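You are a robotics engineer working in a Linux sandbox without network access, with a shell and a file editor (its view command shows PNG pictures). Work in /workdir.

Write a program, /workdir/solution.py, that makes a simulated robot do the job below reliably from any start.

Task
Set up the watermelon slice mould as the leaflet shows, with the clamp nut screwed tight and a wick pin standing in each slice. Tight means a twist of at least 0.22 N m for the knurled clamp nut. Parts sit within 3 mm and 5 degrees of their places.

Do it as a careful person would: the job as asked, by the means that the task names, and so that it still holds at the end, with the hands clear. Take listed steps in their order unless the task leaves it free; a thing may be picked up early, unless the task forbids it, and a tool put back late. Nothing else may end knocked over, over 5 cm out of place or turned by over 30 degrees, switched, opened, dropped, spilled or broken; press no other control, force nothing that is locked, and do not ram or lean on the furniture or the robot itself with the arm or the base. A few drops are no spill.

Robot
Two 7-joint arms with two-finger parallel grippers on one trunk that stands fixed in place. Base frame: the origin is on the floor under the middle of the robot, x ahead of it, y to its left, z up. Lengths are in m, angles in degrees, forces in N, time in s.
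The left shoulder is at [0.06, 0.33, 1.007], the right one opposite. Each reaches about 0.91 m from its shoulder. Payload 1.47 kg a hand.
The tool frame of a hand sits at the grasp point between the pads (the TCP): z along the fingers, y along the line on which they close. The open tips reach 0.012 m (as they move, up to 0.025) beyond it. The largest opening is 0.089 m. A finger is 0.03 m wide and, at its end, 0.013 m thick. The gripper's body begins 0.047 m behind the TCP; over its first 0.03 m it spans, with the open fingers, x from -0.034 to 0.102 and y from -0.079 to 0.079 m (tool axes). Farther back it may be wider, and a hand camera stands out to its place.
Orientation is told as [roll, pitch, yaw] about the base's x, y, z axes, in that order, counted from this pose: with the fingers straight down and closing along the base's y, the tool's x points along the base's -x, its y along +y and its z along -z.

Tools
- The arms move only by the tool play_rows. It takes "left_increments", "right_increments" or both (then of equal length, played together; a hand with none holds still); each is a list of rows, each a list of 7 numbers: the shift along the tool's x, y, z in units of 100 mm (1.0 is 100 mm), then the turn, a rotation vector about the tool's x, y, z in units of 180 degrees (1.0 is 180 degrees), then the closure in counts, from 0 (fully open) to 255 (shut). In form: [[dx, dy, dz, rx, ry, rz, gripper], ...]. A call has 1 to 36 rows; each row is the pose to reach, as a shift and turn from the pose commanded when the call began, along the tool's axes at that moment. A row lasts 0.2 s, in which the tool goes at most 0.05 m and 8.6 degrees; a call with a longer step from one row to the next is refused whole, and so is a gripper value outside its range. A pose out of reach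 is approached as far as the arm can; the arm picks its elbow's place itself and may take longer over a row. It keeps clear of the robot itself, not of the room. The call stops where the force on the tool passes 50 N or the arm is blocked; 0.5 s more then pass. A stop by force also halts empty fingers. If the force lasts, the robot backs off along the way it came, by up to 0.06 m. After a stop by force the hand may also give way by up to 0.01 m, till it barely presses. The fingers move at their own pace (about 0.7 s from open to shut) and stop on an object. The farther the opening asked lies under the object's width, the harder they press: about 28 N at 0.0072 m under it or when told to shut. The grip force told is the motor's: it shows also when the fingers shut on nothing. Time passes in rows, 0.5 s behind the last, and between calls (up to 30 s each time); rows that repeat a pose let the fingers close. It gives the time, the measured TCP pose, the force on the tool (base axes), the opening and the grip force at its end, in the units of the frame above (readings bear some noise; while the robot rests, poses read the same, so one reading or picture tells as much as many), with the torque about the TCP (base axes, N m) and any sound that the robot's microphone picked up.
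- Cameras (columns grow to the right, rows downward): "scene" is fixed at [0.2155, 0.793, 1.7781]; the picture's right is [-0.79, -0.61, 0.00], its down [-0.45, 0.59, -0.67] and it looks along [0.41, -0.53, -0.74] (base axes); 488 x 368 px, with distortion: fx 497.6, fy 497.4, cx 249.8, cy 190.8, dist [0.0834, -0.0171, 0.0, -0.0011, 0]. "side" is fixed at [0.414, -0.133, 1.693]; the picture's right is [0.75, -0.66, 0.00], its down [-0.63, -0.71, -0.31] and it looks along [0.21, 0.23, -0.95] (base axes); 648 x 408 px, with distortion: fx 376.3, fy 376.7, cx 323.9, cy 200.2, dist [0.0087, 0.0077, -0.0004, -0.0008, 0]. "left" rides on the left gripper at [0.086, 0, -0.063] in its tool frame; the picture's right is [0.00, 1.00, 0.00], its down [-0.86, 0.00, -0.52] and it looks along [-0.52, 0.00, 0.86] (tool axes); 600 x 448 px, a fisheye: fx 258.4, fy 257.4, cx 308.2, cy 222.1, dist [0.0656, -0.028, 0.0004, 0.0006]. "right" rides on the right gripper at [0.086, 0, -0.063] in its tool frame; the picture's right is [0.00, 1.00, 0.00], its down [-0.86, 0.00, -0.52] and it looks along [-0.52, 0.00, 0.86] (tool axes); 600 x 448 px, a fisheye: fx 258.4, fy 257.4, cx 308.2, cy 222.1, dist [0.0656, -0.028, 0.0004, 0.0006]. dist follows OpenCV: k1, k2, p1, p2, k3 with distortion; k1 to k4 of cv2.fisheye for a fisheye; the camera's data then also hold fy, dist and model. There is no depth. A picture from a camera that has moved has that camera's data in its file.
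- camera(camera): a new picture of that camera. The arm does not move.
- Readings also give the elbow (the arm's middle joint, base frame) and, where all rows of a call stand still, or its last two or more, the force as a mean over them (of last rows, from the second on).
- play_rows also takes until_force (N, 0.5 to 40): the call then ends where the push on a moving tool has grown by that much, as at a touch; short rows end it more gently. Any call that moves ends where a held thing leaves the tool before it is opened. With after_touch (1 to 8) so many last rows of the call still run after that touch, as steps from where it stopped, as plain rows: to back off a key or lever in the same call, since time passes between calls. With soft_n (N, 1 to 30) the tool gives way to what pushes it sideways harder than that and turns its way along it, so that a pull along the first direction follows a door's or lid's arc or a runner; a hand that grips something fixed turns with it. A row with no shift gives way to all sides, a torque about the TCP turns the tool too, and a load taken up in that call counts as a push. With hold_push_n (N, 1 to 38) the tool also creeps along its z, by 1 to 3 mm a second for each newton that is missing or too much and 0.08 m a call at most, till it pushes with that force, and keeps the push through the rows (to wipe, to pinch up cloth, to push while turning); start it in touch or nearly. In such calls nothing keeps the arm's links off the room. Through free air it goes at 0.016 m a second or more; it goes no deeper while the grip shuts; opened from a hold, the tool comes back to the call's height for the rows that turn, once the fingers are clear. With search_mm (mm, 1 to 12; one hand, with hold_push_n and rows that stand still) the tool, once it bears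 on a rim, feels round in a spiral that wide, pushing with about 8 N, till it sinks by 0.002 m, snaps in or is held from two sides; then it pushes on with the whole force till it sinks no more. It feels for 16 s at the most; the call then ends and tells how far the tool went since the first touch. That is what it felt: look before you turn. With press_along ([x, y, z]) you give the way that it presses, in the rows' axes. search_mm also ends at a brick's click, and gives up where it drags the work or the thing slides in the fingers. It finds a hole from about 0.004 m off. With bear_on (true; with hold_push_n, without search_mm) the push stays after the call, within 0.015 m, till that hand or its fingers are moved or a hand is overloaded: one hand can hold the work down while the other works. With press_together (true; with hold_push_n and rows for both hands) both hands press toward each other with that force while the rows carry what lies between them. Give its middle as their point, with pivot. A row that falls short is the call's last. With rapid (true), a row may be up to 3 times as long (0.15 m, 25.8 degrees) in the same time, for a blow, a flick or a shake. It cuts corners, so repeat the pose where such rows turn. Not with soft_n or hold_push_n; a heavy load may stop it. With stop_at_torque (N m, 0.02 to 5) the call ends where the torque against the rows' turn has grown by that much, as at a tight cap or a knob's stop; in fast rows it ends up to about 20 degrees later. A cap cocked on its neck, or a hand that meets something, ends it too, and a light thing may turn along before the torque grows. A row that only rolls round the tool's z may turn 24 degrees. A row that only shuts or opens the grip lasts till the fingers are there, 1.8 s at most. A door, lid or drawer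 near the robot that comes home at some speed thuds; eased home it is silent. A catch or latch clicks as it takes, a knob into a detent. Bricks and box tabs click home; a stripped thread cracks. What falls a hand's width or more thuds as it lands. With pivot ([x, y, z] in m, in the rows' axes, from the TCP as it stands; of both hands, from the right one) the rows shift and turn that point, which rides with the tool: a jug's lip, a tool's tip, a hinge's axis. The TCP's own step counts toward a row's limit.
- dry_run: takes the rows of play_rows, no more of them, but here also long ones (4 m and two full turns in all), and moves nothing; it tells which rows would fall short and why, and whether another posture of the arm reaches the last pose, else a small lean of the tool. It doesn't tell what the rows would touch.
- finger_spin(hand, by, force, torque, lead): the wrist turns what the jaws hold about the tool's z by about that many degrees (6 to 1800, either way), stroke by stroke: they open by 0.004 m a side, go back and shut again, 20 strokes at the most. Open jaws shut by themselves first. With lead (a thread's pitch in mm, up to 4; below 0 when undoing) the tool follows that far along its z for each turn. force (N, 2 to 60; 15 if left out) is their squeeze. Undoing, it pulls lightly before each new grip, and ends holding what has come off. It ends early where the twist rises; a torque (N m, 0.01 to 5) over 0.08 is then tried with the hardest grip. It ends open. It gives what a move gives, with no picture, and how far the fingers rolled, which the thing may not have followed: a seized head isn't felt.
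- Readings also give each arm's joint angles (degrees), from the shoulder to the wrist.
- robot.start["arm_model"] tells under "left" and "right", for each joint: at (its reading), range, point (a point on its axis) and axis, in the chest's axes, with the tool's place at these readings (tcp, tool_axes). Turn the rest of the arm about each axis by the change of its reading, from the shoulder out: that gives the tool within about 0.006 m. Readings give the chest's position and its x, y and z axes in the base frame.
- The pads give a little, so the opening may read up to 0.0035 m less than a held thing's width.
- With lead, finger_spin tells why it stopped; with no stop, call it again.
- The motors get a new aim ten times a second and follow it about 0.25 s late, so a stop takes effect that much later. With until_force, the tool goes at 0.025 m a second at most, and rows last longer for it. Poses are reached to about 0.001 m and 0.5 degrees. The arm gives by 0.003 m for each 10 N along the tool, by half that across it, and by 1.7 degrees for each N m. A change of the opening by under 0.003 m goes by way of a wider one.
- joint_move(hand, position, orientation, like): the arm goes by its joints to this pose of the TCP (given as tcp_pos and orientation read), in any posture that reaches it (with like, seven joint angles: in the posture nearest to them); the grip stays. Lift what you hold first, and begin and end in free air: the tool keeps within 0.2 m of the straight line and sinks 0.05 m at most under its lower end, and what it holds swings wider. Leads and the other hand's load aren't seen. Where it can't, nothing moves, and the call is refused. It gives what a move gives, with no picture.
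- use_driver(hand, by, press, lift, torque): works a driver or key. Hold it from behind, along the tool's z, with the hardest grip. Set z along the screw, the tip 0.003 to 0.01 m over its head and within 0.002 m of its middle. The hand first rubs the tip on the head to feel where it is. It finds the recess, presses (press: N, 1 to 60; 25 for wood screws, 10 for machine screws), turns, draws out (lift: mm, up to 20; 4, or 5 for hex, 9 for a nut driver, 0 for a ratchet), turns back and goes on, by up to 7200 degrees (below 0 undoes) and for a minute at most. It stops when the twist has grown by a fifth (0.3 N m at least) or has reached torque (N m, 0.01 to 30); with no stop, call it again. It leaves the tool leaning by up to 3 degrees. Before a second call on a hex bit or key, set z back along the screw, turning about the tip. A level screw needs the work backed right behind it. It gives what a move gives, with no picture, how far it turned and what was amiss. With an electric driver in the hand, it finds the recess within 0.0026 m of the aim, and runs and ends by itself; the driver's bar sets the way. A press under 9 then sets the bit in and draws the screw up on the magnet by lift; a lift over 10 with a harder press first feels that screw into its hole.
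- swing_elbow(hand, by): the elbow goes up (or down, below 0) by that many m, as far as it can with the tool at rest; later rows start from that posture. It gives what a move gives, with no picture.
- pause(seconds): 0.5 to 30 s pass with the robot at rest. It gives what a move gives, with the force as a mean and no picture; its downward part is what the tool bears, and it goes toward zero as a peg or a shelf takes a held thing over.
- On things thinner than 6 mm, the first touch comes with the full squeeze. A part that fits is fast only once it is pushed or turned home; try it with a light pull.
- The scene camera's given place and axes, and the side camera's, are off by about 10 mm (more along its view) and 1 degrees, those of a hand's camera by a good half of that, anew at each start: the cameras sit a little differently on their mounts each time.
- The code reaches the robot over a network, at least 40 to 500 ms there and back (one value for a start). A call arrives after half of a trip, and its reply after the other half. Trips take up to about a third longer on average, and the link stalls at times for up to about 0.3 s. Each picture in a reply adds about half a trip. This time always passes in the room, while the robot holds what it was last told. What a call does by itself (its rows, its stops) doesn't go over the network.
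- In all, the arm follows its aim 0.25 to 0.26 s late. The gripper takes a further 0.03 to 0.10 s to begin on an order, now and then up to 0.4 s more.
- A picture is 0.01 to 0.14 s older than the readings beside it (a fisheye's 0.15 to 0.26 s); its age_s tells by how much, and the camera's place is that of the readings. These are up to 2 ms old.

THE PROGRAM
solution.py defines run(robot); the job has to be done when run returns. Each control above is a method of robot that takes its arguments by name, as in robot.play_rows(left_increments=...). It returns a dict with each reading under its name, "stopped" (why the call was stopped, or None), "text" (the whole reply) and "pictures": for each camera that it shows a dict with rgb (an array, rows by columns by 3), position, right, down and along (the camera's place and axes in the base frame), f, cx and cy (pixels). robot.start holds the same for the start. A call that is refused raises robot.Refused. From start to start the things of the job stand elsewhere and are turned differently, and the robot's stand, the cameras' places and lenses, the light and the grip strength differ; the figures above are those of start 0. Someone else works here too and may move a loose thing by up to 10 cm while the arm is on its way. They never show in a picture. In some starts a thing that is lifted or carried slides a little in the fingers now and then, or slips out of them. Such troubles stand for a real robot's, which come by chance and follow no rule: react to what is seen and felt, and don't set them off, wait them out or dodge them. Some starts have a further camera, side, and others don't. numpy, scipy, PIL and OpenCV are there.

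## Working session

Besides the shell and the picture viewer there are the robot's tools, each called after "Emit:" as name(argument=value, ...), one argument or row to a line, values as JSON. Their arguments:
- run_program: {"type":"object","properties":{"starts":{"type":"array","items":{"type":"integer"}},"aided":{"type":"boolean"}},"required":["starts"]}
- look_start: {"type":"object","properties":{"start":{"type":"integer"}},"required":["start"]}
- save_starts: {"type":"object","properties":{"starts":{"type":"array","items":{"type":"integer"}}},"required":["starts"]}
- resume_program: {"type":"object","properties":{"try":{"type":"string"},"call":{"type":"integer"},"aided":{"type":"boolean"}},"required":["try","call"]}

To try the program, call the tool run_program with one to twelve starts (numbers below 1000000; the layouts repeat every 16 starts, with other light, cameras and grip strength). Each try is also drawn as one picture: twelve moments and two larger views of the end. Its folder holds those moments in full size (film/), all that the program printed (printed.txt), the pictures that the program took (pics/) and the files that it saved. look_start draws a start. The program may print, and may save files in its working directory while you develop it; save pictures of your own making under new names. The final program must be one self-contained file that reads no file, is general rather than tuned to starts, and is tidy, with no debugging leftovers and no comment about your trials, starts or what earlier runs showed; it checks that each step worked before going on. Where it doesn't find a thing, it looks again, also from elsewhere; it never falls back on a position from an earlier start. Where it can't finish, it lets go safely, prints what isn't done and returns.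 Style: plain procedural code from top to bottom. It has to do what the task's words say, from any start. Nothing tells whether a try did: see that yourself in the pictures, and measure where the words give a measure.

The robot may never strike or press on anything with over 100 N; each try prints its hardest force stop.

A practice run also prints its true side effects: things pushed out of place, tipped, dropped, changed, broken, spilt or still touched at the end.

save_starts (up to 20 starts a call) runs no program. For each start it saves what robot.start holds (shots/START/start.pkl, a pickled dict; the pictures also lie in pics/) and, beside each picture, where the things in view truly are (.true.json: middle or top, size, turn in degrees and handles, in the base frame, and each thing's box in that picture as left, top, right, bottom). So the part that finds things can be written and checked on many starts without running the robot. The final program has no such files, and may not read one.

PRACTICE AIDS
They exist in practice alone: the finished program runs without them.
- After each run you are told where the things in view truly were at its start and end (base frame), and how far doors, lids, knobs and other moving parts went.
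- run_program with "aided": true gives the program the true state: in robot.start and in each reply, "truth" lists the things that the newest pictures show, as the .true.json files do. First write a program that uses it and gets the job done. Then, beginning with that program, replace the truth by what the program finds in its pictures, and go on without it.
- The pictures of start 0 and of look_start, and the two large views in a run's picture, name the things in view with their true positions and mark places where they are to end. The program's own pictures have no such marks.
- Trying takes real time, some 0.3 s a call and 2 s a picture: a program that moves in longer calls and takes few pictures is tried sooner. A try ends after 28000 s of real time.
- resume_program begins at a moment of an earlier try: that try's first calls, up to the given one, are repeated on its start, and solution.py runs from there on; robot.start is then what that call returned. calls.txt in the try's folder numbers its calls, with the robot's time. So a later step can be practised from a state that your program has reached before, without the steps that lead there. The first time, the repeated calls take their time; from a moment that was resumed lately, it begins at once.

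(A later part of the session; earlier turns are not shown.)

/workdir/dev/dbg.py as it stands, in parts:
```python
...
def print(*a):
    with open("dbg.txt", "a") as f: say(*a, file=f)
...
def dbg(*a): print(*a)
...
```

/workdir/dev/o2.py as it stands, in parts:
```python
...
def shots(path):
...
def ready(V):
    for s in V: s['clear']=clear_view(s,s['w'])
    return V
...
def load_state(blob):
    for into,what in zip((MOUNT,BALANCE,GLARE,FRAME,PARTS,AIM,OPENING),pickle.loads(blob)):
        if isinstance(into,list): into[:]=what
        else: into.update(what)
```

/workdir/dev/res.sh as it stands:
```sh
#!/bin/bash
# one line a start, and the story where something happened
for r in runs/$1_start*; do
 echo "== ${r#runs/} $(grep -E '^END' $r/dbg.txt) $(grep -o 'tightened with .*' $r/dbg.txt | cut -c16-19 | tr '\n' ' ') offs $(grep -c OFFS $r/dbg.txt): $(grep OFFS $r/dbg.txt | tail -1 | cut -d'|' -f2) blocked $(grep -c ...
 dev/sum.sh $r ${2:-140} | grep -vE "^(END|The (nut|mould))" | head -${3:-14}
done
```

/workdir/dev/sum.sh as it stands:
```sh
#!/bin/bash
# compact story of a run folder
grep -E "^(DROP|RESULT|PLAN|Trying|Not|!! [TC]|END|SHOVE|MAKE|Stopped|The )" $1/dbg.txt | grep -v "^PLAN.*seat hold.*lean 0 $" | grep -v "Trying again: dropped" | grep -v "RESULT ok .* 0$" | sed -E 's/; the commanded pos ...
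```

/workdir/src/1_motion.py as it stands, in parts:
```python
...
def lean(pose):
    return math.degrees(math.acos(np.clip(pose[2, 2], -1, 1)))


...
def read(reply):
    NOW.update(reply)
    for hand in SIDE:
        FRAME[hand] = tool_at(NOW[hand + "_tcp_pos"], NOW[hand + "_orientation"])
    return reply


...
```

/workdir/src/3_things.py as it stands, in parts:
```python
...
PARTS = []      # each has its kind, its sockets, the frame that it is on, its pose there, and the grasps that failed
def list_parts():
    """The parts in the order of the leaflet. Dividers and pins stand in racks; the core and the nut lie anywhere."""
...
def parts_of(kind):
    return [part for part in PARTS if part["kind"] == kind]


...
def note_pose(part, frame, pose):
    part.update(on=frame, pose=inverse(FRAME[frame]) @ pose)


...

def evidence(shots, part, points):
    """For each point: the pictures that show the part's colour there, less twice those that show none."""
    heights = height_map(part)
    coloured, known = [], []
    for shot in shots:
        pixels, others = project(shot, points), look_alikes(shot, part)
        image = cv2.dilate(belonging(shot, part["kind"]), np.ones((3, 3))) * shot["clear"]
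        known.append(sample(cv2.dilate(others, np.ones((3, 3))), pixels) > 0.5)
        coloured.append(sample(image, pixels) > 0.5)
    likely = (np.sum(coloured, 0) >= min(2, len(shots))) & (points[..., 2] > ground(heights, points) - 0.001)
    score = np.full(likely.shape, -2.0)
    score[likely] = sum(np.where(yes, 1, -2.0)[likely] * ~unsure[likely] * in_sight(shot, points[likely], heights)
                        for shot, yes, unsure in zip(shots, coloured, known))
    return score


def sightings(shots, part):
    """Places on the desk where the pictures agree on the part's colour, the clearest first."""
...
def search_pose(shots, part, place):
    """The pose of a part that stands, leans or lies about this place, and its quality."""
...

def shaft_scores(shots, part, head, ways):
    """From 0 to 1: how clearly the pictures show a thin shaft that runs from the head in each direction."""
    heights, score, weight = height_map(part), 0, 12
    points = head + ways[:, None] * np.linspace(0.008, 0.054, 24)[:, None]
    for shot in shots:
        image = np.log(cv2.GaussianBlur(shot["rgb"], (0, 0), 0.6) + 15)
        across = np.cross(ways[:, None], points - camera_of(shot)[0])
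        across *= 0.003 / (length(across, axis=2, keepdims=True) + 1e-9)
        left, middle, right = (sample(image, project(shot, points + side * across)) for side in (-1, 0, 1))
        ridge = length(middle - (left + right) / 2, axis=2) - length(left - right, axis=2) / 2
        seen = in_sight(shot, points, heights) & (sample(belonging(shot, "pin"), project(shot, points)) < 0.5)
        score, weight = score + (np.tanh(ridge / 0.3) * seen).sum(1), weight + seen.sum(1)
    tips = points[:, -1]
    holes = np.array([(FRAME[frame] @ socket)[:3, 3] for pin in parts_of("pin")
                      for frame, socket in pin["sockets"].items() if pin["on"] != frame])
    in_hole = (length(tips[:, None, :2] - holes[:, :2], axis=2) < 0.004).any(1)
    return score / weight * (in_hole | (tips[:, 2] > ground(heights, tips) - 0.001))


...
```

Emit:
run_program(
  starts=[1100,1101,1102,1103,1104,1105],
  aided=true,
)

```text
start 1100: the program ran to its end; ended at 941 s after 426 calls; force stops 0; side effects: none; picture: runs/045_start1100/film.png
truly, at the start (base frame, m): grooved mould core middle [0.778, -0.062, 0.755], turned -126.0 degrees; mould divider middle [0.655, 0.385, 0.763], turned 0.0 degrees; mould divider middle [0.655, 0.349, 0.763], turned 0.0 degrees; mould divider middle [0.655, 0.313, 0.763], turned 0.0 degrees; mould divider middle [0.655, 0.277, 0.763], turned 0.0 degrees; mould divider middle [0.655, 0.241, 0.763], turned 0.0 degrees; mould divider middle [0.655, 0.205, 0.763], turned 0.0 degrees; wick pin middle [0.584, -0.081, 0.769], turned 0.0 degrees; wick pin middle [0.586, -0.136, 0.769], turned 0.0 degrees; wick pin middle [0.585, -0.189, 0.769], turned 0.0 degrees; wick pin middle [0.645, -0.079, 0.769], turned 0.0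 degrees; wick pin middle [0.645, -0.134, 0.769], turned 0.0 degrees; wick pin middle [0.644, -0.19, 0.769], turned 0.0 degrees; knurled clamp nut middle [0.535, -0.186, 0.758], turned 25.0 degrees; slice mould pan middle [0.635, 0.08, 0.768], turned -90.0 degrees; mould board middle [0.685, 0.08, 0.743], turned -90.0 degrees
truly, at the end (base frame, m): grooved mould core middle [0.635, 0.08, 0.77], turned -90.0 degrees; mould divider middle [0.599, 0.101, 0.778], turned -30.0 degrees; mould divider middle [0.598, 0.06, 0.778], turned 30.0 degrees; mould divider middle [0.635, 0.123, 0.778], turned -90.0 degrees; mould divider middle [0.672, 0.101, 0.778], turned 30.0 degrees; mould divider middle [0.672, 0.059, 0.778], turned -30.0 degrees; mould divider middle [0.635, 0.038, 0.778], turned -90.0 degrees; wick pin middle [0.612, 0.121, 0.774], turned 14.0 degrees; wick pin middle [0.588, 0.081, 0.774], turned 14.0 degrees; wick pin middle [0.61, 0.038, 0.774], turned 15.0 degrees; wick pin middle [0.66, 0.122, 0.774], turned 61.0 degrees; wick pin middle [0.684, 0.082, 0.774], turned 101.0 degrees; wick pin middle [0.658, 0.04, 0.774], turned 75.0 degrees; knurled clamp nut middle [0.635, 0.08, 0.805], turned 56.0 degrees

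start 1101: the program ran to its end; ended at 1072 s after 472 calls; force stops 0; side effects: none; picture: runs/045_start1101/film.png
truly, at the start (base frame, m): grooved mould core middle [0.578, 0.256, 0.755], turned 106.0 degrees; mould divider middle [0.655, 0.435, 0.763], turned 0.0 degrees; mould divider middle [0.655, 0.399, 0.763], turned 0.0 degrees; mould divider middle [0.655, 0.363, 0.763], turned 0.0 degrees; mould divider middle [0.655, 0.327, 0.763], turned 0.0 degrees; mould divider middle [0.655, 0.291, 0.763], turned 0.0 degrees; mould divider middle [0.655, 0.255, 0.763], turned 0.0 degrees; wick pin middle [0.584, -0.031, 0.769], turned 0.0 degrees; wick pin middle [0.586, -0.086, 0.769], turned 0.0 degrees; wick pin middle [0.585, -0.139, 0.769], turned 0.0 degrees; wick pin middle [0.645, -0.029, 0.769], turned 0.0 degrees; wick pin middle [0.645, -0.084, 0.769], turned 0.0 degrees; wick pin middle [0.644, -0.14, 0.769], turned 0.0 degrees; knurled clamp nut middle [0.784, -0.084, 0.758], turned -10.0 degrees; slice mould pan middle [0.635, 0.13, 0.768], turned -90.0 degrees; mould board middle [0.685, 0.13, 0.743], turned -90.0 degrees
truly, at the end (base frame, m): grooved mould core middle [0.635, 0.13, 0.77], turned 90.0 degrees; mould divider middle [0.599, 0.151, 0.778], turned -30.0 degrees; mould divider middle [0.598, 0.108, 0.778], turned 29.0 degrees; mould divider middle [0.635, 0.173, 0.778], turned -90.0 degrees; mould divider middle [0.672, 0.151, 0.778], turned 30.0 degrees; mould divider middle [0.672, 0.108, 0.778], turned -30.0 degrees; mould divider middle [0.635, 0.087, 0.778], turned -91.0 degrees; wick pin middle [0.61, 0.172, 0.774], turned 0.0 degrees; wick pin middle [0.586, 0.129, 0.774], turned 75.0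 degrees; wick pin middle [0.61, 0.089, 0.774], turned -78.0 degrees; wick pin middle [0.657, 0.172, 0.774], turned 55.0 degrees; wick pin middle [0.681, 0.13, 0.774], turned 13.0 degrees; wick pin middle [0.657, 0.089, 0.774], turned 75.0 degrees; knurled clamp nut middle [0.635, 0.13, 0.805], turned 25.0 degrees

start 1102: the program ran to its end; ended at 922 s after 402 calls; force stops 0; side effects: none; picture: runs/045_start1102/film.png
truly, at the start (base frame, m): grooved mould core middle [0.725, 0.426, 0.755], turned 88.0 degrees; mould divider middle [0.655, 0.435, 0.763], turned 0.0 degrees; mould divider middle [0.655, 0.399, 0.763], turned 0.0 degrees; mould divider middle [0.655, 0.363, 0.763], turned 0.0 degrees; mould divider middle [0.655, 0.327, 0.763], turned 0.0 degrees; mould divider middle [0.655, 0.291, 0.763], turned 0.0 degrees; mould divider middle [0.655, 0.255, 0.763], turned 0.0 degrees; wick pin middle [0.584, -0.031, 0.769], turned 0.0 degrees; wick pin middle [0.586, -0.086, 0.769], turned 0.0 degrees; wick pin middle [0.585, -0.139, 0.769], turned 0.0 degrees; wick pin middle [0.645, -0.029, 0.769], turned 0.0 degrees; wick pin middle [0.645, -0.084, 0.769], turned 0.0 degrees; wick pin middle [0.644, -0.14, 0.769], turned 0.0 degrees; knurled clamp nut middle [0.695, -0.138, 0.758], turned 170.0 degrees; slice mould pan middle [0.635, 0.13, 0.768], turned -90.0 degrees
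truly, at the end (base frame, m): grooved mould core middle [0.635, 0.13, 0.77], turned 30.0 degrees; mould divider middle [0.599, 0.151, 0.778], turned -30.0 degrees; mould divider middle [0.598, 0.109, 0.778], turned 30.0 degrees; mould divider middle [0.635, 0.172, 0.778], turned -90.0 degrees; mould divider middle [0.672, 0.151, 0.778], turned 30.0 degrees; mould divider middle [0.672, 0.108, 0.778], turned -30.0 degrees; mould divider middle [0.635, 0.088, 0.778], turned -90.0 degrees; wick pin middle [0.61, 0.171, 0.774], turned -149.0 degrees; wick pin middle [0.585, 0.13, 0.774], turned 0.0 degrees; wick pin middle [0.609, 0.088, 0.774], turned 15.0 degrees; wick pin middle [0.66, 0.172, 0.774], turned 60.0 degrees; wick pin middle [0.682, 0.131, 0.774], turned 15.0 degrees; wick pin middle [0.66, 0.087, 0.774], turned 75.0 degrees; knurled clamp nut middle [0.635, 0.13, 0.805], turned -150.0 degrees

start 1103: the program ran to its end; ended at 1167 s after 488 calls; force stops 0; side effects: none; picture: runs/045_start1103/film.png
truly, at the start (base frame, m): grooved mould core middle [0.807, -0.064, 0.755], turned -60.0 degrees; mould divider middle [0.705, 0.435, 0.763], turned 0.0 degrees; mould divider middle [0.705, 0.399, 0.763], turned 0.0 degrees; mould divider middle [0.705, 0.363, 0.763], turned 0.0 degrees; mould divider middle [0.705, 0.327, 0.763], turned 0.0 degrees; mould divider middle [0.705, 0.291, 0.763], turned 0.0 degrees; mould divider middle [0.705, 0.255, 0.763], turned 0.0 degrees; wick pin middle [0.634, -0.031, 0.769], turned 0.0 degrees; wick pin middle [0.636, -0.086, 0.769], turned 0.0 degrees; wick pin middle [0.635, -0.139, 0.769], turned 0.0 degrees; wick pin middle [0.695, -0.029, 0.769], turned 0.0 degrees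; wick pin middle [0.695, -0.084, 0.769], turned 0.0 degrees; wick pin middle [0.694, -0.14, 0.769], turned 0.0 degrees; knurled clamp nut middle [0.686, -0.192, 0.758], turned -117.0 degrees
truly, at the end (base frame, m): grooved mould core middle [0.686, 0.13, 0.77], turned -31.0 degrees; mould divider middle [0.649, 0.151, 0.778], turned -29.0 degrees; mould divider middle [0.649, 0.108, 0.778], turned 30.0 degrees; mould divider middle [0.686, 0.172, 0.778], turned -89.0 degrees; mould divider middle [0.723, 0.151, 0.778], turned 30.0 degrees; mould divider middle [0.722, 0.109, 0.778], turned -29.0 degrees; mould divider middle [0.686, 0.087, 0.778], turned -90.0 degrees; wick pin middle [0.662, 0.17, 0.774], turned 0.0 degrees; wick pin middle [0.636, 0.129, 0.774], turned 0.0 degrees; wick pin middle [0.662, 0.089, 0.774], turned 14.0 degrees; wick pin middle [0.709, 0.171, 0.774], turned -59.0 degrees; wick pin middle [0.731, 0.13, 0.774], turned 14.0 degrees; wick pin middle [0.709, 0.087, 0.774], turned -169.0 degrees; knurled clamp nut middle [0.685, 0.13, 0.805], turned -138.0 degrees

start 1104: the program ran to its end; ended at 1037 s after 411 calls; force stops 0; side effects: none; picture: runs/045_start1104/film.png
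truly, at the start (base frame, m): grooved mould core middle [0.609, 0.356, 0.755], turned 53.0 degrees; mould divider middle [0.705, 0.385, 0.763], turned 0.0 degrees; mould divider middle [0.705, 0.349, 0.763], turned 0.0 degrees; mould divider middle [0.705, 0.313, 0.763], turned 0.0 degrees; mould divider middle [0.705, 0.277, 0.763], turned 0.0 degrees; mould divider middle [0.705, 0.241, 0.763], turned 0.0 degrees; mould divider middle [0.705, 0.205, 0.763], turned 0.0 degrees; wick pin middle [0.634, -0.081, 0.769], turned 0.0 degrees; wick pin middle [0.636, -0.136, 0.769], turned 0.0 degrees; wick pin middle [0.635, -0.189, 0.769], turned 0.0 degrees; wick pin middle [0.695, -0.079, 0.769], turned 0.0 degrees; wick pin middle [0.695, -0.134, 0.769], turned 0.0 degrees; wick pin middle [0.694, -0.19, 0.769], turned 0.0 degrees; knurled clamp nut middle [0.842, -0.103, 0.758], turned 138.0 degrees
truly, at the end (base frame, m): grooved mould core middle [0.686, 0.08, 0.77], turned 30.0 degrees; mould divider middle [0.648, 0.101, 0.778], turned -30.0 degrees; mould divider middle [0.649, 0.058, 0.778], turned 29.0 degrees; mould divider middle [0.686, 0.122, 0.778], turned -90.0 degrees; mould divider middle [0.723, 0.102, 0.778], turned 30.0 degrees; mould divider middle [0.722, 0.059, 0.778], turned -30.0 degrees; mould divider middle [0.685, 0.037, 0.778], turned -90.0 degrees; wick pin middle [0.662, 0.121, 0.774], turned 0.0 degrees; wick pin middle [0.636, 0.08, 0.774], turned 163.0 degrees; wick pin middle [0.662, 0.039, 0.774], turned 15.0 degrees; wick pin middle [0.708, 0.121, 0.774], turned -59.0 degrees; wick pin middle [0.734, 0.081, 0.774], turned 14.0 degrees; wick pin middle [0.708, 0.038, 0.774], turned 76.0 degrees; knurled clamp nut middle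 [0.685, 0.08, 0.805], turned 175.0 degrees

start 1105: the program ran to its end; ended at 2412 s after 901 calls; force stops 0; side effects: none; picture: runs/045_start1105/film.png
truly, at the start (base frame, m): grooved mould core middle [0.64, 0.418, 0.746], turned -90.0 degrees; mould divider middle [0.655, 0.335, 0.763], turned 0.0 degrees; mould divider middle [0.655, 0.299, 0.763], turned 0.0 degrees; mould divider middle [0.655, 0.263, 0.763], turned 0.0 degrees; mould divider middle [0.655, 0.227, 0.763], turned 0.0 degrees; mould divider middle [0.655, 0.191, 0.763], turned 0.0 degrees; mould divider middle [0.655, 0.155, 0.763], turned 0.0 degrees; wick pin middle [0.584, -0.131, 0.769], turned 0.0 degrees; wick pin middle [0.586, -0.186, 0.769], turned 0.0 degrees; wick pin middle [0.585, -0.239, 0.769], turned 0.0 degrees; wick pin middle [0.645, -0.129, 0.769], turned 0.0 degrees; wick pin middle [0.645, -0.184, 0.769], turned 0.0 degrees; wick pin middle [0.644, -0.24, 0.769], turned 0.0 degrees; knurled clamp nut middle [0.539, -0.13, 0.758], turned -13.0 degrees; slice mould pan middle [0.635, 0.03, 0.768], turned -90.0 degrees; mould board middle [0.685, 0.03, 0.743], turned -90.0 degrees
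truly, at the end (base frame, m): grooved mould core middle [0.635, 0.033, 0.77], turned 149.0 degrees; mould divider middle [0.599, 0.056, 0.778], turned -32.0 degrees; mould divider middle [0.597, 0.013, 0.778], turned 28.0 degrees; mould divider middle [0.636, 0.075, 0.778], turned -91.0 degrees; mould divider middle [0.673, 0.053, 0.778], turned 29.0 degrees; mould divider middle [0.672, 0.01, 0.778], turned -32.0 degrees; mould divider middle [0.634, -0.009, 0.778], turned -91.0 degrees; wick pin middle [0.611, 0.077, 0.774], turned 13.0 degrees; wick pin middle [0.586, 0.034, 0.774], turned 14.0 degrees; wick pin middle [0.609, -0.009, 0.774], turned 13.0 degrees; wick pin middle [0.661, 0.075, 0.774], turned 14.0 degrees; wick pin middle [0.682, 0.031, 0.774], turned 104.0 degrees; wick pin middle [0.658, -0.01, 0.774], turned 74.0 degrees; knurled clamp nut middle [0.635, 0.033, 0.805], turned 59.0 degrees
```

```bash
cd /workdir && dev/res.sh 045 130 30; grep -h "agree 3" runs/045*/dbg.txt | cut -c11- | tr '\n' ' '
```

```text
== 045_start1100 END t941 0.37  offs 11:  2 2 4 2 3 2 blocked 4 core tilt 0
DROP plan [10]
DROP beside
Trying again: the pin is not in its socket
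!! TROUBLE c279 t605 [([109, 50, 6], 159.0, 90)]
PLAN pin 10 c294 t643 left over hold [0. 0. 23.] [-0. -1. -111.] - [0. 24.] [0.756 0.159 0.744] lean 89 
== 045_start1101 END t1072 0.36  offs 8:  4 2 4 2 4 3 blocked 14 core tilt 0
DROP plan [11]
DROP beside
Trying again: the pin is not in its socket
!! TROUBLE c292 t633 [([-108, -60, 2], -23.0, 73)]
PLAN pin 11 c308 t672 left over hold [0. 0. 6.] [-0. -1. 51.] - [-10. 24.] [0.508 0.047 0.731] lean 74 
Trying again: the pin does not go in
!! TROUBLE c371 t830 [([-27, -43, 44], 13.0, 23)]
PLAN pin 13 c393 t880 left over hold [0. 0. 12.] [-0. -4. 162.] - [-7. 24.] [0.673 0.017 0.745] lean 91 
== 045_start1102 END t922 0.34  offs 6:  1 2 3 3 3 3 blocked 1 core tilt 0
DROP plan [9]
PLAN nut 7 c135 t289 right seat hold [0. 0. 31.] [5. -40. 96.] [0. 50. 180.] [5. 20.] [0.693 -0.122 0.755] lean 90 
Trying again: stopped in row 13 (right hand): the arm was blocked (forearm on something outside)
!! TROUBLE c139 t301 [([60, -268, 20], 170.0, 0)]
PLAN nut 7 c140 t302 right seat hold [0. 0. 31.] [-6. 50. -86.] [0. -40. -0.] [-5. 20.] [0.693 -0.122 0.755] lean 90 
Trying again: stopped in row 25 (right hand): the arm was blocked (forearm on something outside)
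!! TROUBLE c145 t314 [([60, -268, 20], 170.0, 0)]
PLAN nut 7 c146 t316 right seat hold [0. 0. 31.] [5. -40. 96.] [0. 50. 180.] [5. 20.] [0.693 -0.122 0.755] lean 90 
Trying again: the nut is not where it was
!! TROUBLE c151 t327 [([60, -268, 20], 170.0, 0)]
DROP beside
Trying again: the pin is not in its socket
!! TROUBLE c277 t612 [([-35, 44, 39], -73.0, 41)]
PLAN pin 9 c292 t650 left seat hold [0. 0. 55.] [0. 1. 127.] [0. -40. 45.] [5. 23.] [0.612 0.157 0.753] lean 41 
== 045_start1103 END t1167 0.39  offs 13:  2 3 4 3 3 2 blocked 3 core tilt 0
DROP plan [12]
DROP beside
Trying again: the pin is not in its socket
!! TROUBLE c380 t905 [([21, -55, 38], 67.0, 41)]
PLAN pin 12 c395 t943 left seat hold [0. 0. 55.] [0. -0. 87.] [0. 40. -150.] [-10. 23.] [0.706 0.095 0.753] lean 40 
== 045_start1104 END t1037 0.38  offs 11:  3 1 3 3 3 2 blocked 7 core tilt 0
DROP plan [11]
DROP beside
Trying again: the pin is not in its socket
!! TROUBLE c286 t693 [([-57, -9, 38], -82.0, 41)]
PLAN pin 11 c301 t735 right seat hold [0. 0. 55.] [0. 1. -152.] [0. -40. 90.] [10. 23.] [0.646 0.081 0.753] lean 41 
== 045_start1105 END t2412 0.37 0.35  offs 8:  2 4 4 4 1 3 blocked 10 core tilt 0
DROP plan [10]
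DROP beside
Trying again: the pin is not in its socket
!! TROUBLE c269 t662 [([39, 8, 26], -47.0, 70)]
PLAN pin 10 c284 t706 left over hold [0. 0. 12.] [13. -41. -109.] - [7. 24.] [0.678 0.019 0.814] lean 141 
PLAN pin 10 c286 t730 left over hold [0. 0. 12.] [0. 46. 71.] - [-7. 24.] [0.681 0.017 0.814] lean 141 
PLAN pin 10 c291 t754 left over hold [0. 0. 6.] [0. 66. 70.] - [-10. 22.] [0.678 0.019 0.814] lean 141 
Trying again: the pin is not between the fingers
!! TROUBLE c300 t779 [([39, 8, 26], -47.0, 70)]
PLAN pin 10 c314 t818 left over hold [0. 0. 6.] [-0. 53. 68.] - [-10. 22.] [0.679 0.02 0.815] lean 143 
MAKE ROOM
PLAN pin 8 c314 t818 right rack hold [0. 0. 55.] [0. 10. -150.] [0. 10. -165.] [-5. 21.] [0.659 0.072 0.744] lean 0 
PLAN pin 9 c328 t878 left rack hold [0. 0. 55.] [0. 10. 150.] [0. 10. 135.] [5. 21.] [0.611 0.071 0.744] lean 0 
PLAN nut 7 c402 t1092 left mat hold [0. 0. 30.] [0. 10. 150.] [0. 10. 180.] [0. 17.] [0.635 0.03 0.793] lean 0 [0.755, 0.23 , 0.73
PLAN divider 3 c425 t1155 left rack hold [0. 0. 40.] [0. 10. -150.] [0. 10. 180.] [0. 18.] [0.672 0.051 0.754] lean 0 
PLAN divider 2 c445 t1202 left rack hold [0. 0. 36.] [0. 5. 150.] [0. 5. 180.] [0. 15.] [0.672 0.009 0.754] lean 0 
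PLAN pin 10 c509 t1396 left over hold [0. 0. 23.] [-17. 40. 36.] - [0. 24.] [0.653 0.026 0.788] lean 120 
PLAN pin 10 c515 t1420 left over hold [0. 0. 23.] [-14. 25. 36.] - [0. 24.] [0.651 0.03 0.788] lean 120 
PLAN pin 10 c520 t1433 left over hold [0. 0. 23.] [14. -20. -147.] - [-0. 24.] [0.648 0.032 0.788] lean 120 
PLAN pin 10 c524 t1450 left over hold [0. 0. 23.] [-15. 30. 30.] - [0. 24.] [0.645 0.034 0.788] lean 120 
PLAN pin 10 c529 t1468 left over hold [0. 0. 23.] [14. -20. -148.] - [-0. 24.] [0.649 0.032 0.788] lean 120 
MAKE ROOM
PLAN divider 4 c529 t1468 left rack hold [0. 0. 36.] [0. 10. 90.] [0. 10. 180.] [0. 15.] [0.635 0.073 0.754] lean 0 
PLAN divider 1 c543 t1504 left rack hold [0. 0. 36.] [0. 0. 90.] [0. 0. 180.] [0. 15.] [0.635 -0.012 0.754] lean 0 
PLAN pin 10 c569 t1571 left mat hold [0. 0. 23.] [-0. 2. 40.] [-0. 10. 180.] [7. 24.] [0.652 0.012 0.753] lean 82 [0.6 , 0.25 , 0.
PLAN pin 10 c597 t1666 left over hold [0. 0. 23.] [-0. -1. 179.] - [0. 24.] [0.602 0.251 0.745] lean 89 
[] [np.float64(0.5), np.float64(0.7), np.float64(0.3)] [np.float64(0.0), np.float64(0.3), np.float64(0.3)] [np.float64(0.3), np.float64(0.5), np.float64(0.7)] [np.float64(0.3), np.float64(0.3), np.float64(0.0)] [np.float64(0.7), np.float64(0.5), np.float64(0.5)] [np.float64(0.7), np.float64(0.7), np.float64(0.7)] [] [np.float64(0.7), np.float64(1.0), np.float64(0.7)] [np.float64(1.2), np.float64(1.4), np.float64(0.9)] [np.float64(0.9), np.float64(0.7), np.float64(0.7)] [np.float64(1.5), np.float64(1.2), np.float64(0.3)] [np.float64(0.7), np.float64(0.5), np.float64(0.3)] [np.float64(1.0), np.float64(1.0), np.float64(0.0)] [] [np.float64(0.5), np.float64(1.0), np.float64(0.7)] [np.float64(0.0), np.float64(0.0), np.float64(0.0)] [np.float64(0.5), np.float64(0.0), np.float64(0.5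)] [np.float64(0.3), np.float64(0.5), np.float64(0.3)] [np.float64(0.0), np.float64(0.3), np.float64(0.3)] [np.float64(0.3), np.float64(0.0), np.float64(0.3)] [] [np.float64(1.4), np.float64(1.4), np.float64(0.7)] [np.float64(0.7), np.float64(1.0), np.float64(0.7)] [np.float64(1.0), np.float64(1.0), np.float64(0.0)] [np.float64(0.3), np.float64(0.3), np.float64(0.5)] [np.float64(0.5), np.float64(0.7), np.float64(1.0)] [np.float64(0.7), np.float64(0.3), np.float64(0.3)] [] [np.float64(1.0), np.float64(1.5), np.float64(1.0)] [np.float64(1.0), np.float64(1.8), np.float64(2.0)] [np.float64(1.0), np.float64(2.4), np.float64(2.3)] [np.float64(1.4), np.float64(1.9), np.float64(1.6)] [np.float64(1.0), np.float64(2.5), np.float64(2.3)] [np.float64(0.7), np.float64(1.9), np.float64(2.0)] [] [np.float64(0.5), np.float64(0.3), np.float64(0.7)] [np.float64(0.7), np.float64(0.7), np.float64(0.0)] [np.float64(0.7), np.float64(0.9), np.float64(1.0)] [np.float64(0.7), np.float64(0.7), np.float64(0.3)] [np.float64(0.9), np.float64(1.2), np.float64(0.3)] [np.float64(0.3), np.float64(0.0), np.float64(0.3)] 
```

```bash
cd /workdir && grep -nE "search|found nut|found core|rough|calibrated" runs/045_start1102/dbg.txt | head -12 | cut -c1-160; sed -n '/PLAN nut 7 c135/,/TROUBLE c151/p' runs/045_start1102/dbg.txt | cut -c1-220; cat dev/calls.py | head -20; python3 dev/calls.py 045_start1102 133-150
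```

```text
3:rough [0.631 0.12  0.782]
18:calibrated [0.6349 0.1301 0.7384] [0.635  0.1302 0.7384] -0.0113368591830782
19:search core [0.7241 0.4233 0.7585] 0.9121212121212121
20:   found core true-est [-0.2 -0.2  0.6] dyaw -26.3 tilt 0 est 0.0
21:search nut [ 0.6906 -0.1323  0.7581] 0.577217375571798
22:   found nut true-est [-0.5  2.6  2.9] dyaw 0.9 tilt 0 est 90.3
176:search nut [ 0.6925 -0.1386  0.7576] 0.7765414482078731
177:   found nut true-est [0.  0.1 0.6] dyaw 6.4 tilt 0 est 0.0
262:search pin [0.5908 0.1858 0.7946] 1.3125
PLAN nut 7 c135 t289 right seat hold [ 0.  0. 31.] [  5. -40.  96.] [  0.  50. 180.] [ 5. 20.] [ 0.693 -0.122  0.755] lean 90 
  ## call 137 right hand out of reach, approached as far as the arm can: row 1
  elbow [-33.9, -13.6, 43.3, 125.8, 10.1, 64.5, 4.2] [-0.1  0.7  0.2]
  ## call 138 the right forearm leant on something, up to 31 N | stopped in row 13 (right hand): the arm was blocked (forearm on something outside); the commanded pose is now the measured one
Trying again: stopped in row 13 (right hand): the arm was blocked (forearm on something outside); the commanded pose is now the measured one
  [pic 35 scene]
!! TROUBLE c139 t301 [([60, -268, 20], 170.0, 0)]
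PLAN nut 7 c140 t302 right seat hold [ 0.  0. 31.] [ -6.  50. -86.] [  0. -40.  -0.] [-5. 20.] [ 0.693 -0.122  0.755] lean 90 
  ## call 142 right hand out of reach, approached as far as the arm can: row 1
  elbow [-8.3, 38.0, 21.3, 75.6, 8.0, 82.7, 61.2] [ 0.2 -0.1  0.1]
  ## call 144 the right forearm leant on something, up to 20 N | stopped in row 25 (right hand): the arm was blocked (forearm on something outside); the commanded pose is now the measured one
Trying again: stopped in row 25 (right hand): the arm was blocked (forearm on something outside); the commanded pose is now the measured one
  [pic 36 scene]
!! TROUBLE c145 t314 [([60, -268, 20], 170.0, 0)]
PLAN nut 7 c146 t316 right seat hold [ 0.  0. 31.] [  5. -40.  96.] [  0.  50. 180.] [ 5. 20.] [ 0.693 -0.122  0.755] lean 90 
  [pic 37 right]
  match [159.] [0.3774]
Trying again: the nut is not where it was
  [pic 38 scene]
!! TROUBLE c151 t327 [([60, -268, 20], 170.0, 0)]
import pickle,sys,numpy as np
L=pickle.load(open('runs/%s/log.pkl'%sys.argv[1],'rb'))
for spec in sys.argv[2:]:
    a,b=map(int,spec.split('-'))
    for i in range(a,b+1):
        n,d=L[i]
        if n.startswith('snap'): print(i,n); continue
        A=d['args']; h=A.get('hand') or ('left' if 'left_increments' in A else 'right'); rows=A.get(h+'_increments')
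        t=[l for l in d["text"].split("\n") if not l.startswith(("left_", "right_", "time", "chest", "left joints", "right joints", "stops so far"))]
        print(i,n,h,'t%.1f'%d['time'],('%d rows last %s'%(len(rows),(np.array(rows[-1])*[100,100,100,180,180,180,1]).round(0).astype(int).tolist()) if rows else A),{k:v for k,v in A.items() if rows and 'incr' not in k},d[h+'_tcp_pos'],d[h+'_orientation'],d[h+'_joint angles'],'F',d[h+'_contact_force'],'w',d[h+'_grip_width'],' | '.join(t)[:int(__import__('os').environ.get('W',150))])
    print()
133 play_rows left t287.2 1 rows last [0, 0, 0, 0, 0, 0, 229] {} [0.5973, 0.1515, 0.802] [0.3, 9.9, 149.9] [8.0, 25.9, 10.1, 115.3, -3.7, 29.7, -10.3] F [1.0, 0.4, 0.3] w 0.0081 
134 play_rows left t289.0 5 rows last [9, 0, -54, 0, 0, 0, 229] {} [0.5974, 0.1516, 0.8565] [0.3, 9.9, 149.9] [7.2, 19.9, 11.1, 113.7, -2.1, 37.1, -11.1] F [0.2, -0.1, 0.1] w 0.0081 
135 snap camera
136 play_rows left t295.7 12 rows last [-254, -229, -167, 3, -9, -30, 229] {} [0.4709, 0.4912, 0.9783] [0.2, -0.2, 179.8] [-13.7, -5.5, -7.5, 121.1, -0.6, 64.6, -21.1] F [-0.1, 0.3, -0.7] w 0.0081 
137 swing_elbow right t296.7 {'hand': 'right', 'by': 0.2} {} [0.4699, -0.2393, 0.9752] [0.1, 0.0, 180.0] [-33.9, -13.6, 43.3, 125.8, 10.1, 64.5, 4.2] F [-0.3, 0.4, -0.1] w 0.0887 right hand out of reach, approached as far as the arm can: row 1
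138 play_rows right t301.2 20 rows last [234, -79, 142, 25, -36, 79, 143] {} [0.6195, -0.1875, 0.9123] [3.2, -25.0, 126.4] [-14.8, 40.0, 31.4, 75.8, 1.8, 82.2, 65.0] F [0.7, -0.5, -0.4] w 0.0393 the right forearm leant on something, up to 31 N | stopped in row 13 (right hand): the arm was blocked (forearm on something outside); the commanded p
139 snap camera
140 play_rows right t302.4 1 rows last [0, 0, 0, 0, 0, 0, 143] {} [0.6197, -0.1876, 0.9123] [3.1, -25.1, 126.5] [-14.9, 40.1, 31.4, 75.7, 1.8, 82.3, 64.9] F [-0.1, -0.5, 1.2] w 0.0393 
141 play_rows right t305.4 1 rows last [0, 0, 0, 0, 0, 0, 143] {} [0.6196, -0.1876, 0.9123] [3.1, -25.1, 126.5] [-14.9, 40.1, 31.4, 75.8, 1.8, 82.3, 64.9] F [0.2, -1.0, 0.3] w 0.0393 
142 swing_elbow right t306.6 {'hand': 'right', 'by': 0.2} {} [0.6197, -0.1876, 0.9124] [3.1, -25.1, 126.5] [-8.3, 38.0, 21.3, 75.6, 8.0, 82.7, 61.2] F [-0.2, -0.6, -0.1] w 0.0393 right hand out of reach, approached as far as the arm can: row 1
143 joint_move right t308.0 {'hand': 'right', 'position': [0.6195, -0.1875, 0.9123], 'orientation': [3.2000000000000015, -25.0, 126.4], 'like': [14.288964233908962, 35, 0, 85, 19.764041659871815, 84.72174527946251, 54.41857308576012]} {} [0.6194, -0.1872, 0.9125] [3.1, -25.2, 126.5] [7.1, 36.5, -1.3, 75.1, 20.7, 85.0, 53.9] F [-0.2, 1.2, -0.1] w 0.0393 
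144 play_rows right t314.4 31 rows last [62, -86, 55, 36, 23, -151, 143] {} [0.6887, -0.1664, 0.8782] [-3.8, 36.9, -111.4] [-17.2, 35.5, 28.4, 95.9, 28.4, 42.1, -84.9] F [-0.5, -0.8, 0.5] w 0.0393 the right forearm leant on something, up to 20 N | stopped in row 25 (right hand): the arm was blocked (forearm on something outside); the commanded p
145 snap camera
146 play_rows right t315.7 1 rows last [0, 0, 0, 0, 0, 0, 143] {} [0.6885, -0.1659, 0.8782] [-3.8, 36.9, -111.4] [-17.2, 35.4, 28.4, 95.9, 28.4, 42.0, -84.8] F [0.0, 0.4, -0.5] w 0.0393 
147 play_rows right t318.6 1 rows last [0, 0, 0, 0, 0, 0, 143] {} [0.6885, -0.1659, 0.8782] [-3.8, 36.9, -111.4] [-17.2, 35.4, 28.4, 95.9, 28.4, 42.0, -84.8] F [0.9, -0.8, 0.6] w 0.0393 
148 joint_move right t320.2 {'hand': 'right', 'position': [0.6887, -0.1664, 0.8782], 'orientation': [-3.799999999999998, 36.9, -111.40000000000002], 'like': [14.585995687609328, 35, 0, 85, 47.799787994498814, 49.67216521921523, -95.41928192189503]} {} [0.6889, -0.1666, 0.8785] [-3.8, 36.9, -111.4] [9.5, 32.7, -5.2, 93.7, 50.6, 51.4, -96.5] F [-0.6, 1.0, -0.1] w 0.0393 
149 play_rows right t327.3 32 rows last [-18, 15, 42, 2, -25, 157, 143] {} [0.7044, -0.1601, 0.8334] [5.2, -40.3, 95.7] [13.8, 57.6, -22.3, 60.5, 58.2, 84.2, 64.5] F [-0.7, -0.1, 0.3] w 0.0393 
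150 snap camera
```

```bash
cd /workdir && python3 - <<'E'
import pickle,numpy as np,cv2
L=pickle.load(open('/workdir/runs/045_start1102/log.pkl','rb'))
ims=[L[i][1]['pictures']['scene']['rgb'] for i in (139,145)]
cv2.imwrite('v/a.png',cv2.resize(np.hstack(ims),None,fx=1.3,fy=1.3)[:,:,::-1])
for i in (136,137,138,143,144,148,149): print(i,L[i][1]['right_elbow'],L[i][1]['right_tcp_pos'])
print(L[138][1]['text'])
E
grep -l "leant\|blocked (" runs/*/dbg.txt | tr '\n' ' '; grep -h "leant" runs/0[3-4]*/dbg.txt | cut -c1-120; cat dev/sum.sh >/dev/null; grep -h "search nut" runs/04[0-5]*/dbg.txt runs/03[5-8]*/dbg.txt | awk '{printf "%.2f ", $NF}'
```

```text
136 [0.0523, -0.2787, 1.3009] [0.4699, -0.2392, 0.9753]
137 [0.0524, -0.2814, 1.3036] [0.4699, -0.2393, 0.9752]
138 [0.2824, -0.3599, 1.204] [0.6195, -0.1875, 0.9123]
143 [0.2768, -0.3055, 1.2123] [0.6194, -0.1872, 0.9125]
144 [0.2685, -0.3657, 1.2198] [0.6887, -0.1664, 0.8782]
148 [0.261, -0.3044, 1.2247] [0.6889, -0.1666, 0.8785]
149 [0.3283, -0.2813, 1.1224] [0.7044, -0.1601, 0.8334]
time: 301.2
left_tcp_pos: [0.4711, 0.4905, 0.9783]
left_orientation: [0.2, -0.2, 179.7]
left_contact_force: [-0.8, -0.6, 0.6]
left_moment: [0.02, 0.0, 0.02]
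left_grip_width: 0.0081
left_finger_force: 0.1
left_joint angles: [-13.6, -5.5, -7.5, 121.1, -0.6, 64.6, -21.1]
left_elbow: [0.0798, 0.3416, 1.3035]
right_tcp_pos: [0.6195, -0.1875, 0.9123]
right_orientation: [3.2, -25.0, 126.4]
right_contact_force: [0.7, -0.5, -0.4]
right_moment: [0.07, 0.01, -0.02]
right_grip_width: 0.0393
right_finger_force: 0.0
right_joint angles: [-14.8, 40.0, 31.4, 75.8, 1.8, 82.2, 65.0]
right_elbow: [0.2824, -0.3599, 1.204]
right joints allow a turn about the tool's z of: [120.0, -270.0]
the right forearm leant on something, up to 31 N
chest position: [-0.0001, -0.0001, 1.0071]
chest axes: [[1.0, 0.0, 0.0], [0.0, 1.0, 0.0001], [0.0, -0.0001, 1.0]]
stops so far: 1
stopped in row 13 (right hand): the arm was blocked (forearm on something outside); the commanded pose is now the measured one
runs/020_start304/dbg.txt runs/045_start1102/dbg.txt   ## call 138 the right forearm leant on something, up to 31 N | stopped in row 13 (right hand): the arm was blocked (fo
  ## call 144 the right forearm leant on something, up to 20 N | stopped in row 25 (right hand): the arm was blocked (fo
0.94 0.89 0.93 0.90 0.88 0.91 0.81 0.93 0.89 0.88 0.83 0.90 0.93 0.91 0.92 0.91 0.90 0.92 0.86 0.93 0.89 0.91 0.87 0.89 0.92 0.88 0.73 0.92 0.84 0.93 0.90 0.92 0.91 0.90 0.08 0.41 0.08 0.09 0.83 0.90 0.82 0.92 0.80 0.89 0.82 0.90 0.89 0.58 0.78 0.08 0.47 0.14 0.17 0.09 0.11 0.17 0.10 0.11 0.04 0.09 0.14 0.81 0.91 0.89 0.88 0.87 0.89 0.88 0.85 0.88 0.90 0.86 0.88 0.91 0.87 0.91 0.86 0.90 0.88 0.91 
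```

View /workdir/v/a.png

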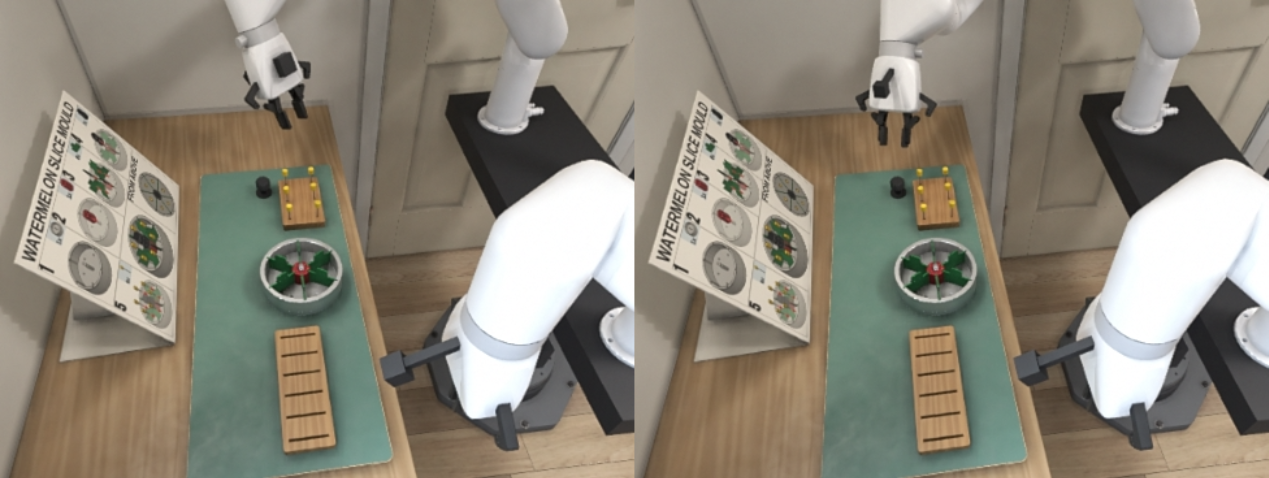

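```bash
cd /workdir && cat > dev/r6.py <<'E'
import pickle,glob,sys,numpy as np,os,re
for f in sorted(sum([glob.glob('runs/%s_start*/log.pkl'%r) for r in sys.argv[1:]],[])):
    k=int(re.search(r'start(\d+)',f)[1]); T=open(os.path.dirname(f)+'/dbg.txt').read()
    m=re.search(r'calibrated \[(.*?)\]',T); py=float(m[1].split()[1])
    if py<0.07: continue
    L=pickle.load(open(f,'rb'))
    E=[(d['right_elbow'][1]-py,i,d['right_elbow'][0],d['right_joint angles'][:3],n) for i,(n,d) in enumerate(L) if 'right_elbow' in d]
    a=min(E[4:]); print(f[5:-8],k%16,'%.2f'%py,'start %.3f'%min(E[:4])[0],'min %.3f c%d x%.2f'%a[:3],a[3],'n<-.455:',sum(e[0]<-0.455 for e in E[4:]))
    del L
E
python3 dev/r6.py 035 036 038 040 043 044 045 2>&1 | sort -k7 -n | head -40; grep -A3 -B8 leant runs/020_start304/dbg.txt | cut -c1-170 | head -30
```

```text
035_start667 11 0.08 start -0.500 min -0.438 c20 x0.06 [33.5, -12.5, -25.0] n<-.455: 0
                                                     ~^^^
    m=re.search(r'calibrated \[(.*?)\]',T); py=float(m[1].split()[1])
  File "/workdir/dev/r6.py", line 4, in <module>
Traceback (most recent call last):
TypeError: 'NoneType' object is not subscriptable
  [pic 39 left]
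  [pic 40 left]
search pin [0.6829 0.232  0.7713] 0.0
  [pic 41 left]
  [pic 42 left]
  [pic 43 left]
  [pic 44 right]
  [pic 45 right]
  ## call 109 the right forearm leant on something, up to 157 N | hardest press of base, trunk or arm so far: 153 N | stopped in row 2 (right hand): the arm was blocked; 
Trying again: stopped in row 2 (right hand): the arm was blocked; the commanded pose is now the measured one
  [pic 46 scene]
!! TROUBLE c110 t266 [([0.634, -0.081, 0.769], 0.0, 2), ([0.636, -0.136, 0.769], 0.0, 2), ([0.635, -0.189, 0.769], 0.0, 2), ([0.697, -0.031, 0.745], 17.0, 90), ([0.695, -
```

```bash
cd /workdir && sed -i "s/py=float(m\[1\].split()\[1\])/py=float(m[1].split()[1]) if m else 0/" dev/r6.py && python3 dev/r6.py 035 036 038 040 043 044 045 2>&1 | sort -k7 -n | head -40
```

```text
044_start1000 8 0.08 start -0.488 min -0.498 c462 x0.26 [-34.6, 37.7, 46.3] n<-.455: 8
045_start1102 14 0.13 start -0.465 min -0.496 c144 x0.27 [-17.2, 35.5, 28.4] n<-.455: 154
045_start1103 15 0.13 start -0.483 min -0.492 c240 x0.07 [50.1, -11.7, -34.0] n<-.455: 223
044_start1007 15 0.13 start -0.486 min -0.487 c34 x0.07 [41.0, -11.6, -26.0] n<-.455: 240
045_start1101 13 0.13 start -0.463 min -0.462 c284 x0.06 [16.9, -9.8, -3.0] n<-.455: 256
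044_start1005 13 0.13 start -0.458 min -0.460 c506 x0.06 [13.4, -9.6, 0.3] n<-.455: 286
043_start907 11 0.08 start -0.432 min -0.447 c75 x0.06 [37.6, -13.3, -29.1] n<-.455: 0
043_start923 11 0.08 start -0.398 min -0.444 c149 x0.06 [37.3, -12.8, -27.7] n<-.455: 0
035_start667 11 0.08 start -0.500 min -0.438 c20 x0.06 [33.5, -12.5, -25.0] n<-.455: 0
044_start1003 11 0.08 start -0.398 min -0.434 c16 x0.36 [-13.9, 78.0, 69.0] n<-.455: 0
040_start811 11 0.08 start -0.426 min -0.433 c200 x0.06 [27.5, -11.8, -19.0] n<-.455: 0
040_start803 3 0.08 start -0.432 min -0.432 c20 x0.06 [27.8, -12.4, -18.8] n<-.455: 0
043_start899 3 0.08 start -0.397 min -0.427 c20 x0.06 [22.8, -12.1, -14.4] n<-.455: 0
040_start807 7 0.08 start -0.438 min -0.423 c167 x0.06 [18.1, -11.4, -10.1] n<-.455: 0
045_start1104 0 0.08 start -0.414 min -0.422 c16 x0.35 [-11.7, 72.8, 64.3] n<-.455: 0
040_start800 0 0.08 start -0.480 min -0.421 c17 x0.35 [-11.8, 73.0, 64.4] n<-.455: 0
043_start903 7 0.08 start -0.434 min -0.420 c515 x0.05 [15.8, -11.4, -8.1] n<-.455: 0
040_start808 8 0.08 start -0.481 min -0.419 c332 x0.05 [14.6, -11.3, -7.3] n<-.455: 0
043_start904 8 0.08 start -0.492 min -0.419 c204 x0.05 [14.4, -11.6, -7.1] n<-.455: 0
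044_start1001 9 0.08 start -0.421 min -0.419 c142 x0.05 [11.2, -11.2, -4.9] n<-.455: 0
045_start1100 12 0.08 start -0.432 min -0.418 c19 x0.05 [11.6, -11.6, -4.5] n<-.455: 0
044_start1012 4 0.08 start -0.470 min -0.414 c391 x0.06 [10.2, -10.9, -3.2] n<-.455: 0
040_start804 4 0.08 start -0.403 min -0.413 c268 x0.05 [6.1, -11.7, 0.0] n<-.455: 0
040_start809 9 0.08 start -0.483 min -0.413 c356 x0.06 [6.5, -10.9, 0.3] n<-.455: 0
043_start900 4 0.08 start -0.491 min -0.413 c19 x0.05 [10.7, -11.5, -3.1] n<-.455: 0
043_start905 9 0.08 start -0.403 min -0.411 c298 x0.05 [6.7, -12.2, 0.9] n<-.455: 0
```

```bash
cd /workdir && cat > dev/r7.py <<'E'
# survey search on logged runs
exec(open('dev/o2.py').read())
def dbg(*a): pass
import os
if os.environ.get('X'): exec(open(os.environ['X']).read())
for f in sorted(sum([glob.glob('runs/%s*/log.pkl'%r) for r in sys.argv[1:]],[])):
    V=shots(f); S=ready(V[:12]); load_state(V[12]['state']); del V
    PARTS[:]=list_parts(); out=[]
    for part in parts_of('core')+parts_of('nut'):
        place=sightings(S,part)[0]; t0=time.time(); p,q=search_pose(S,part,place); out.append('%s q%.2f lean %.0f %.0fs'%(part['kind'],q,lean(p),time.time()-t0)); note_pose(part,'room',p)
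    print(f[5:-8],*out,flush=True)
E
python3 dev/r7.py 045_start1102; python3 - <<'E'
import re
s=open('/workdir/src_bak7/3_things.py').read()
open('/workdir/v/old_search.py','w').write(s[s.index('def evidence'):s.index('def shaft_scores')])
E
X=v/old_search.py python3 dev/r7.py 045_start1102
```

```text
045_start1102 core q0.91 lean 1 13s nut q0.58 lean 90 18s
045_start1102 core q0.91 lean 1 12s nut q0.93 lean 2 10s
```

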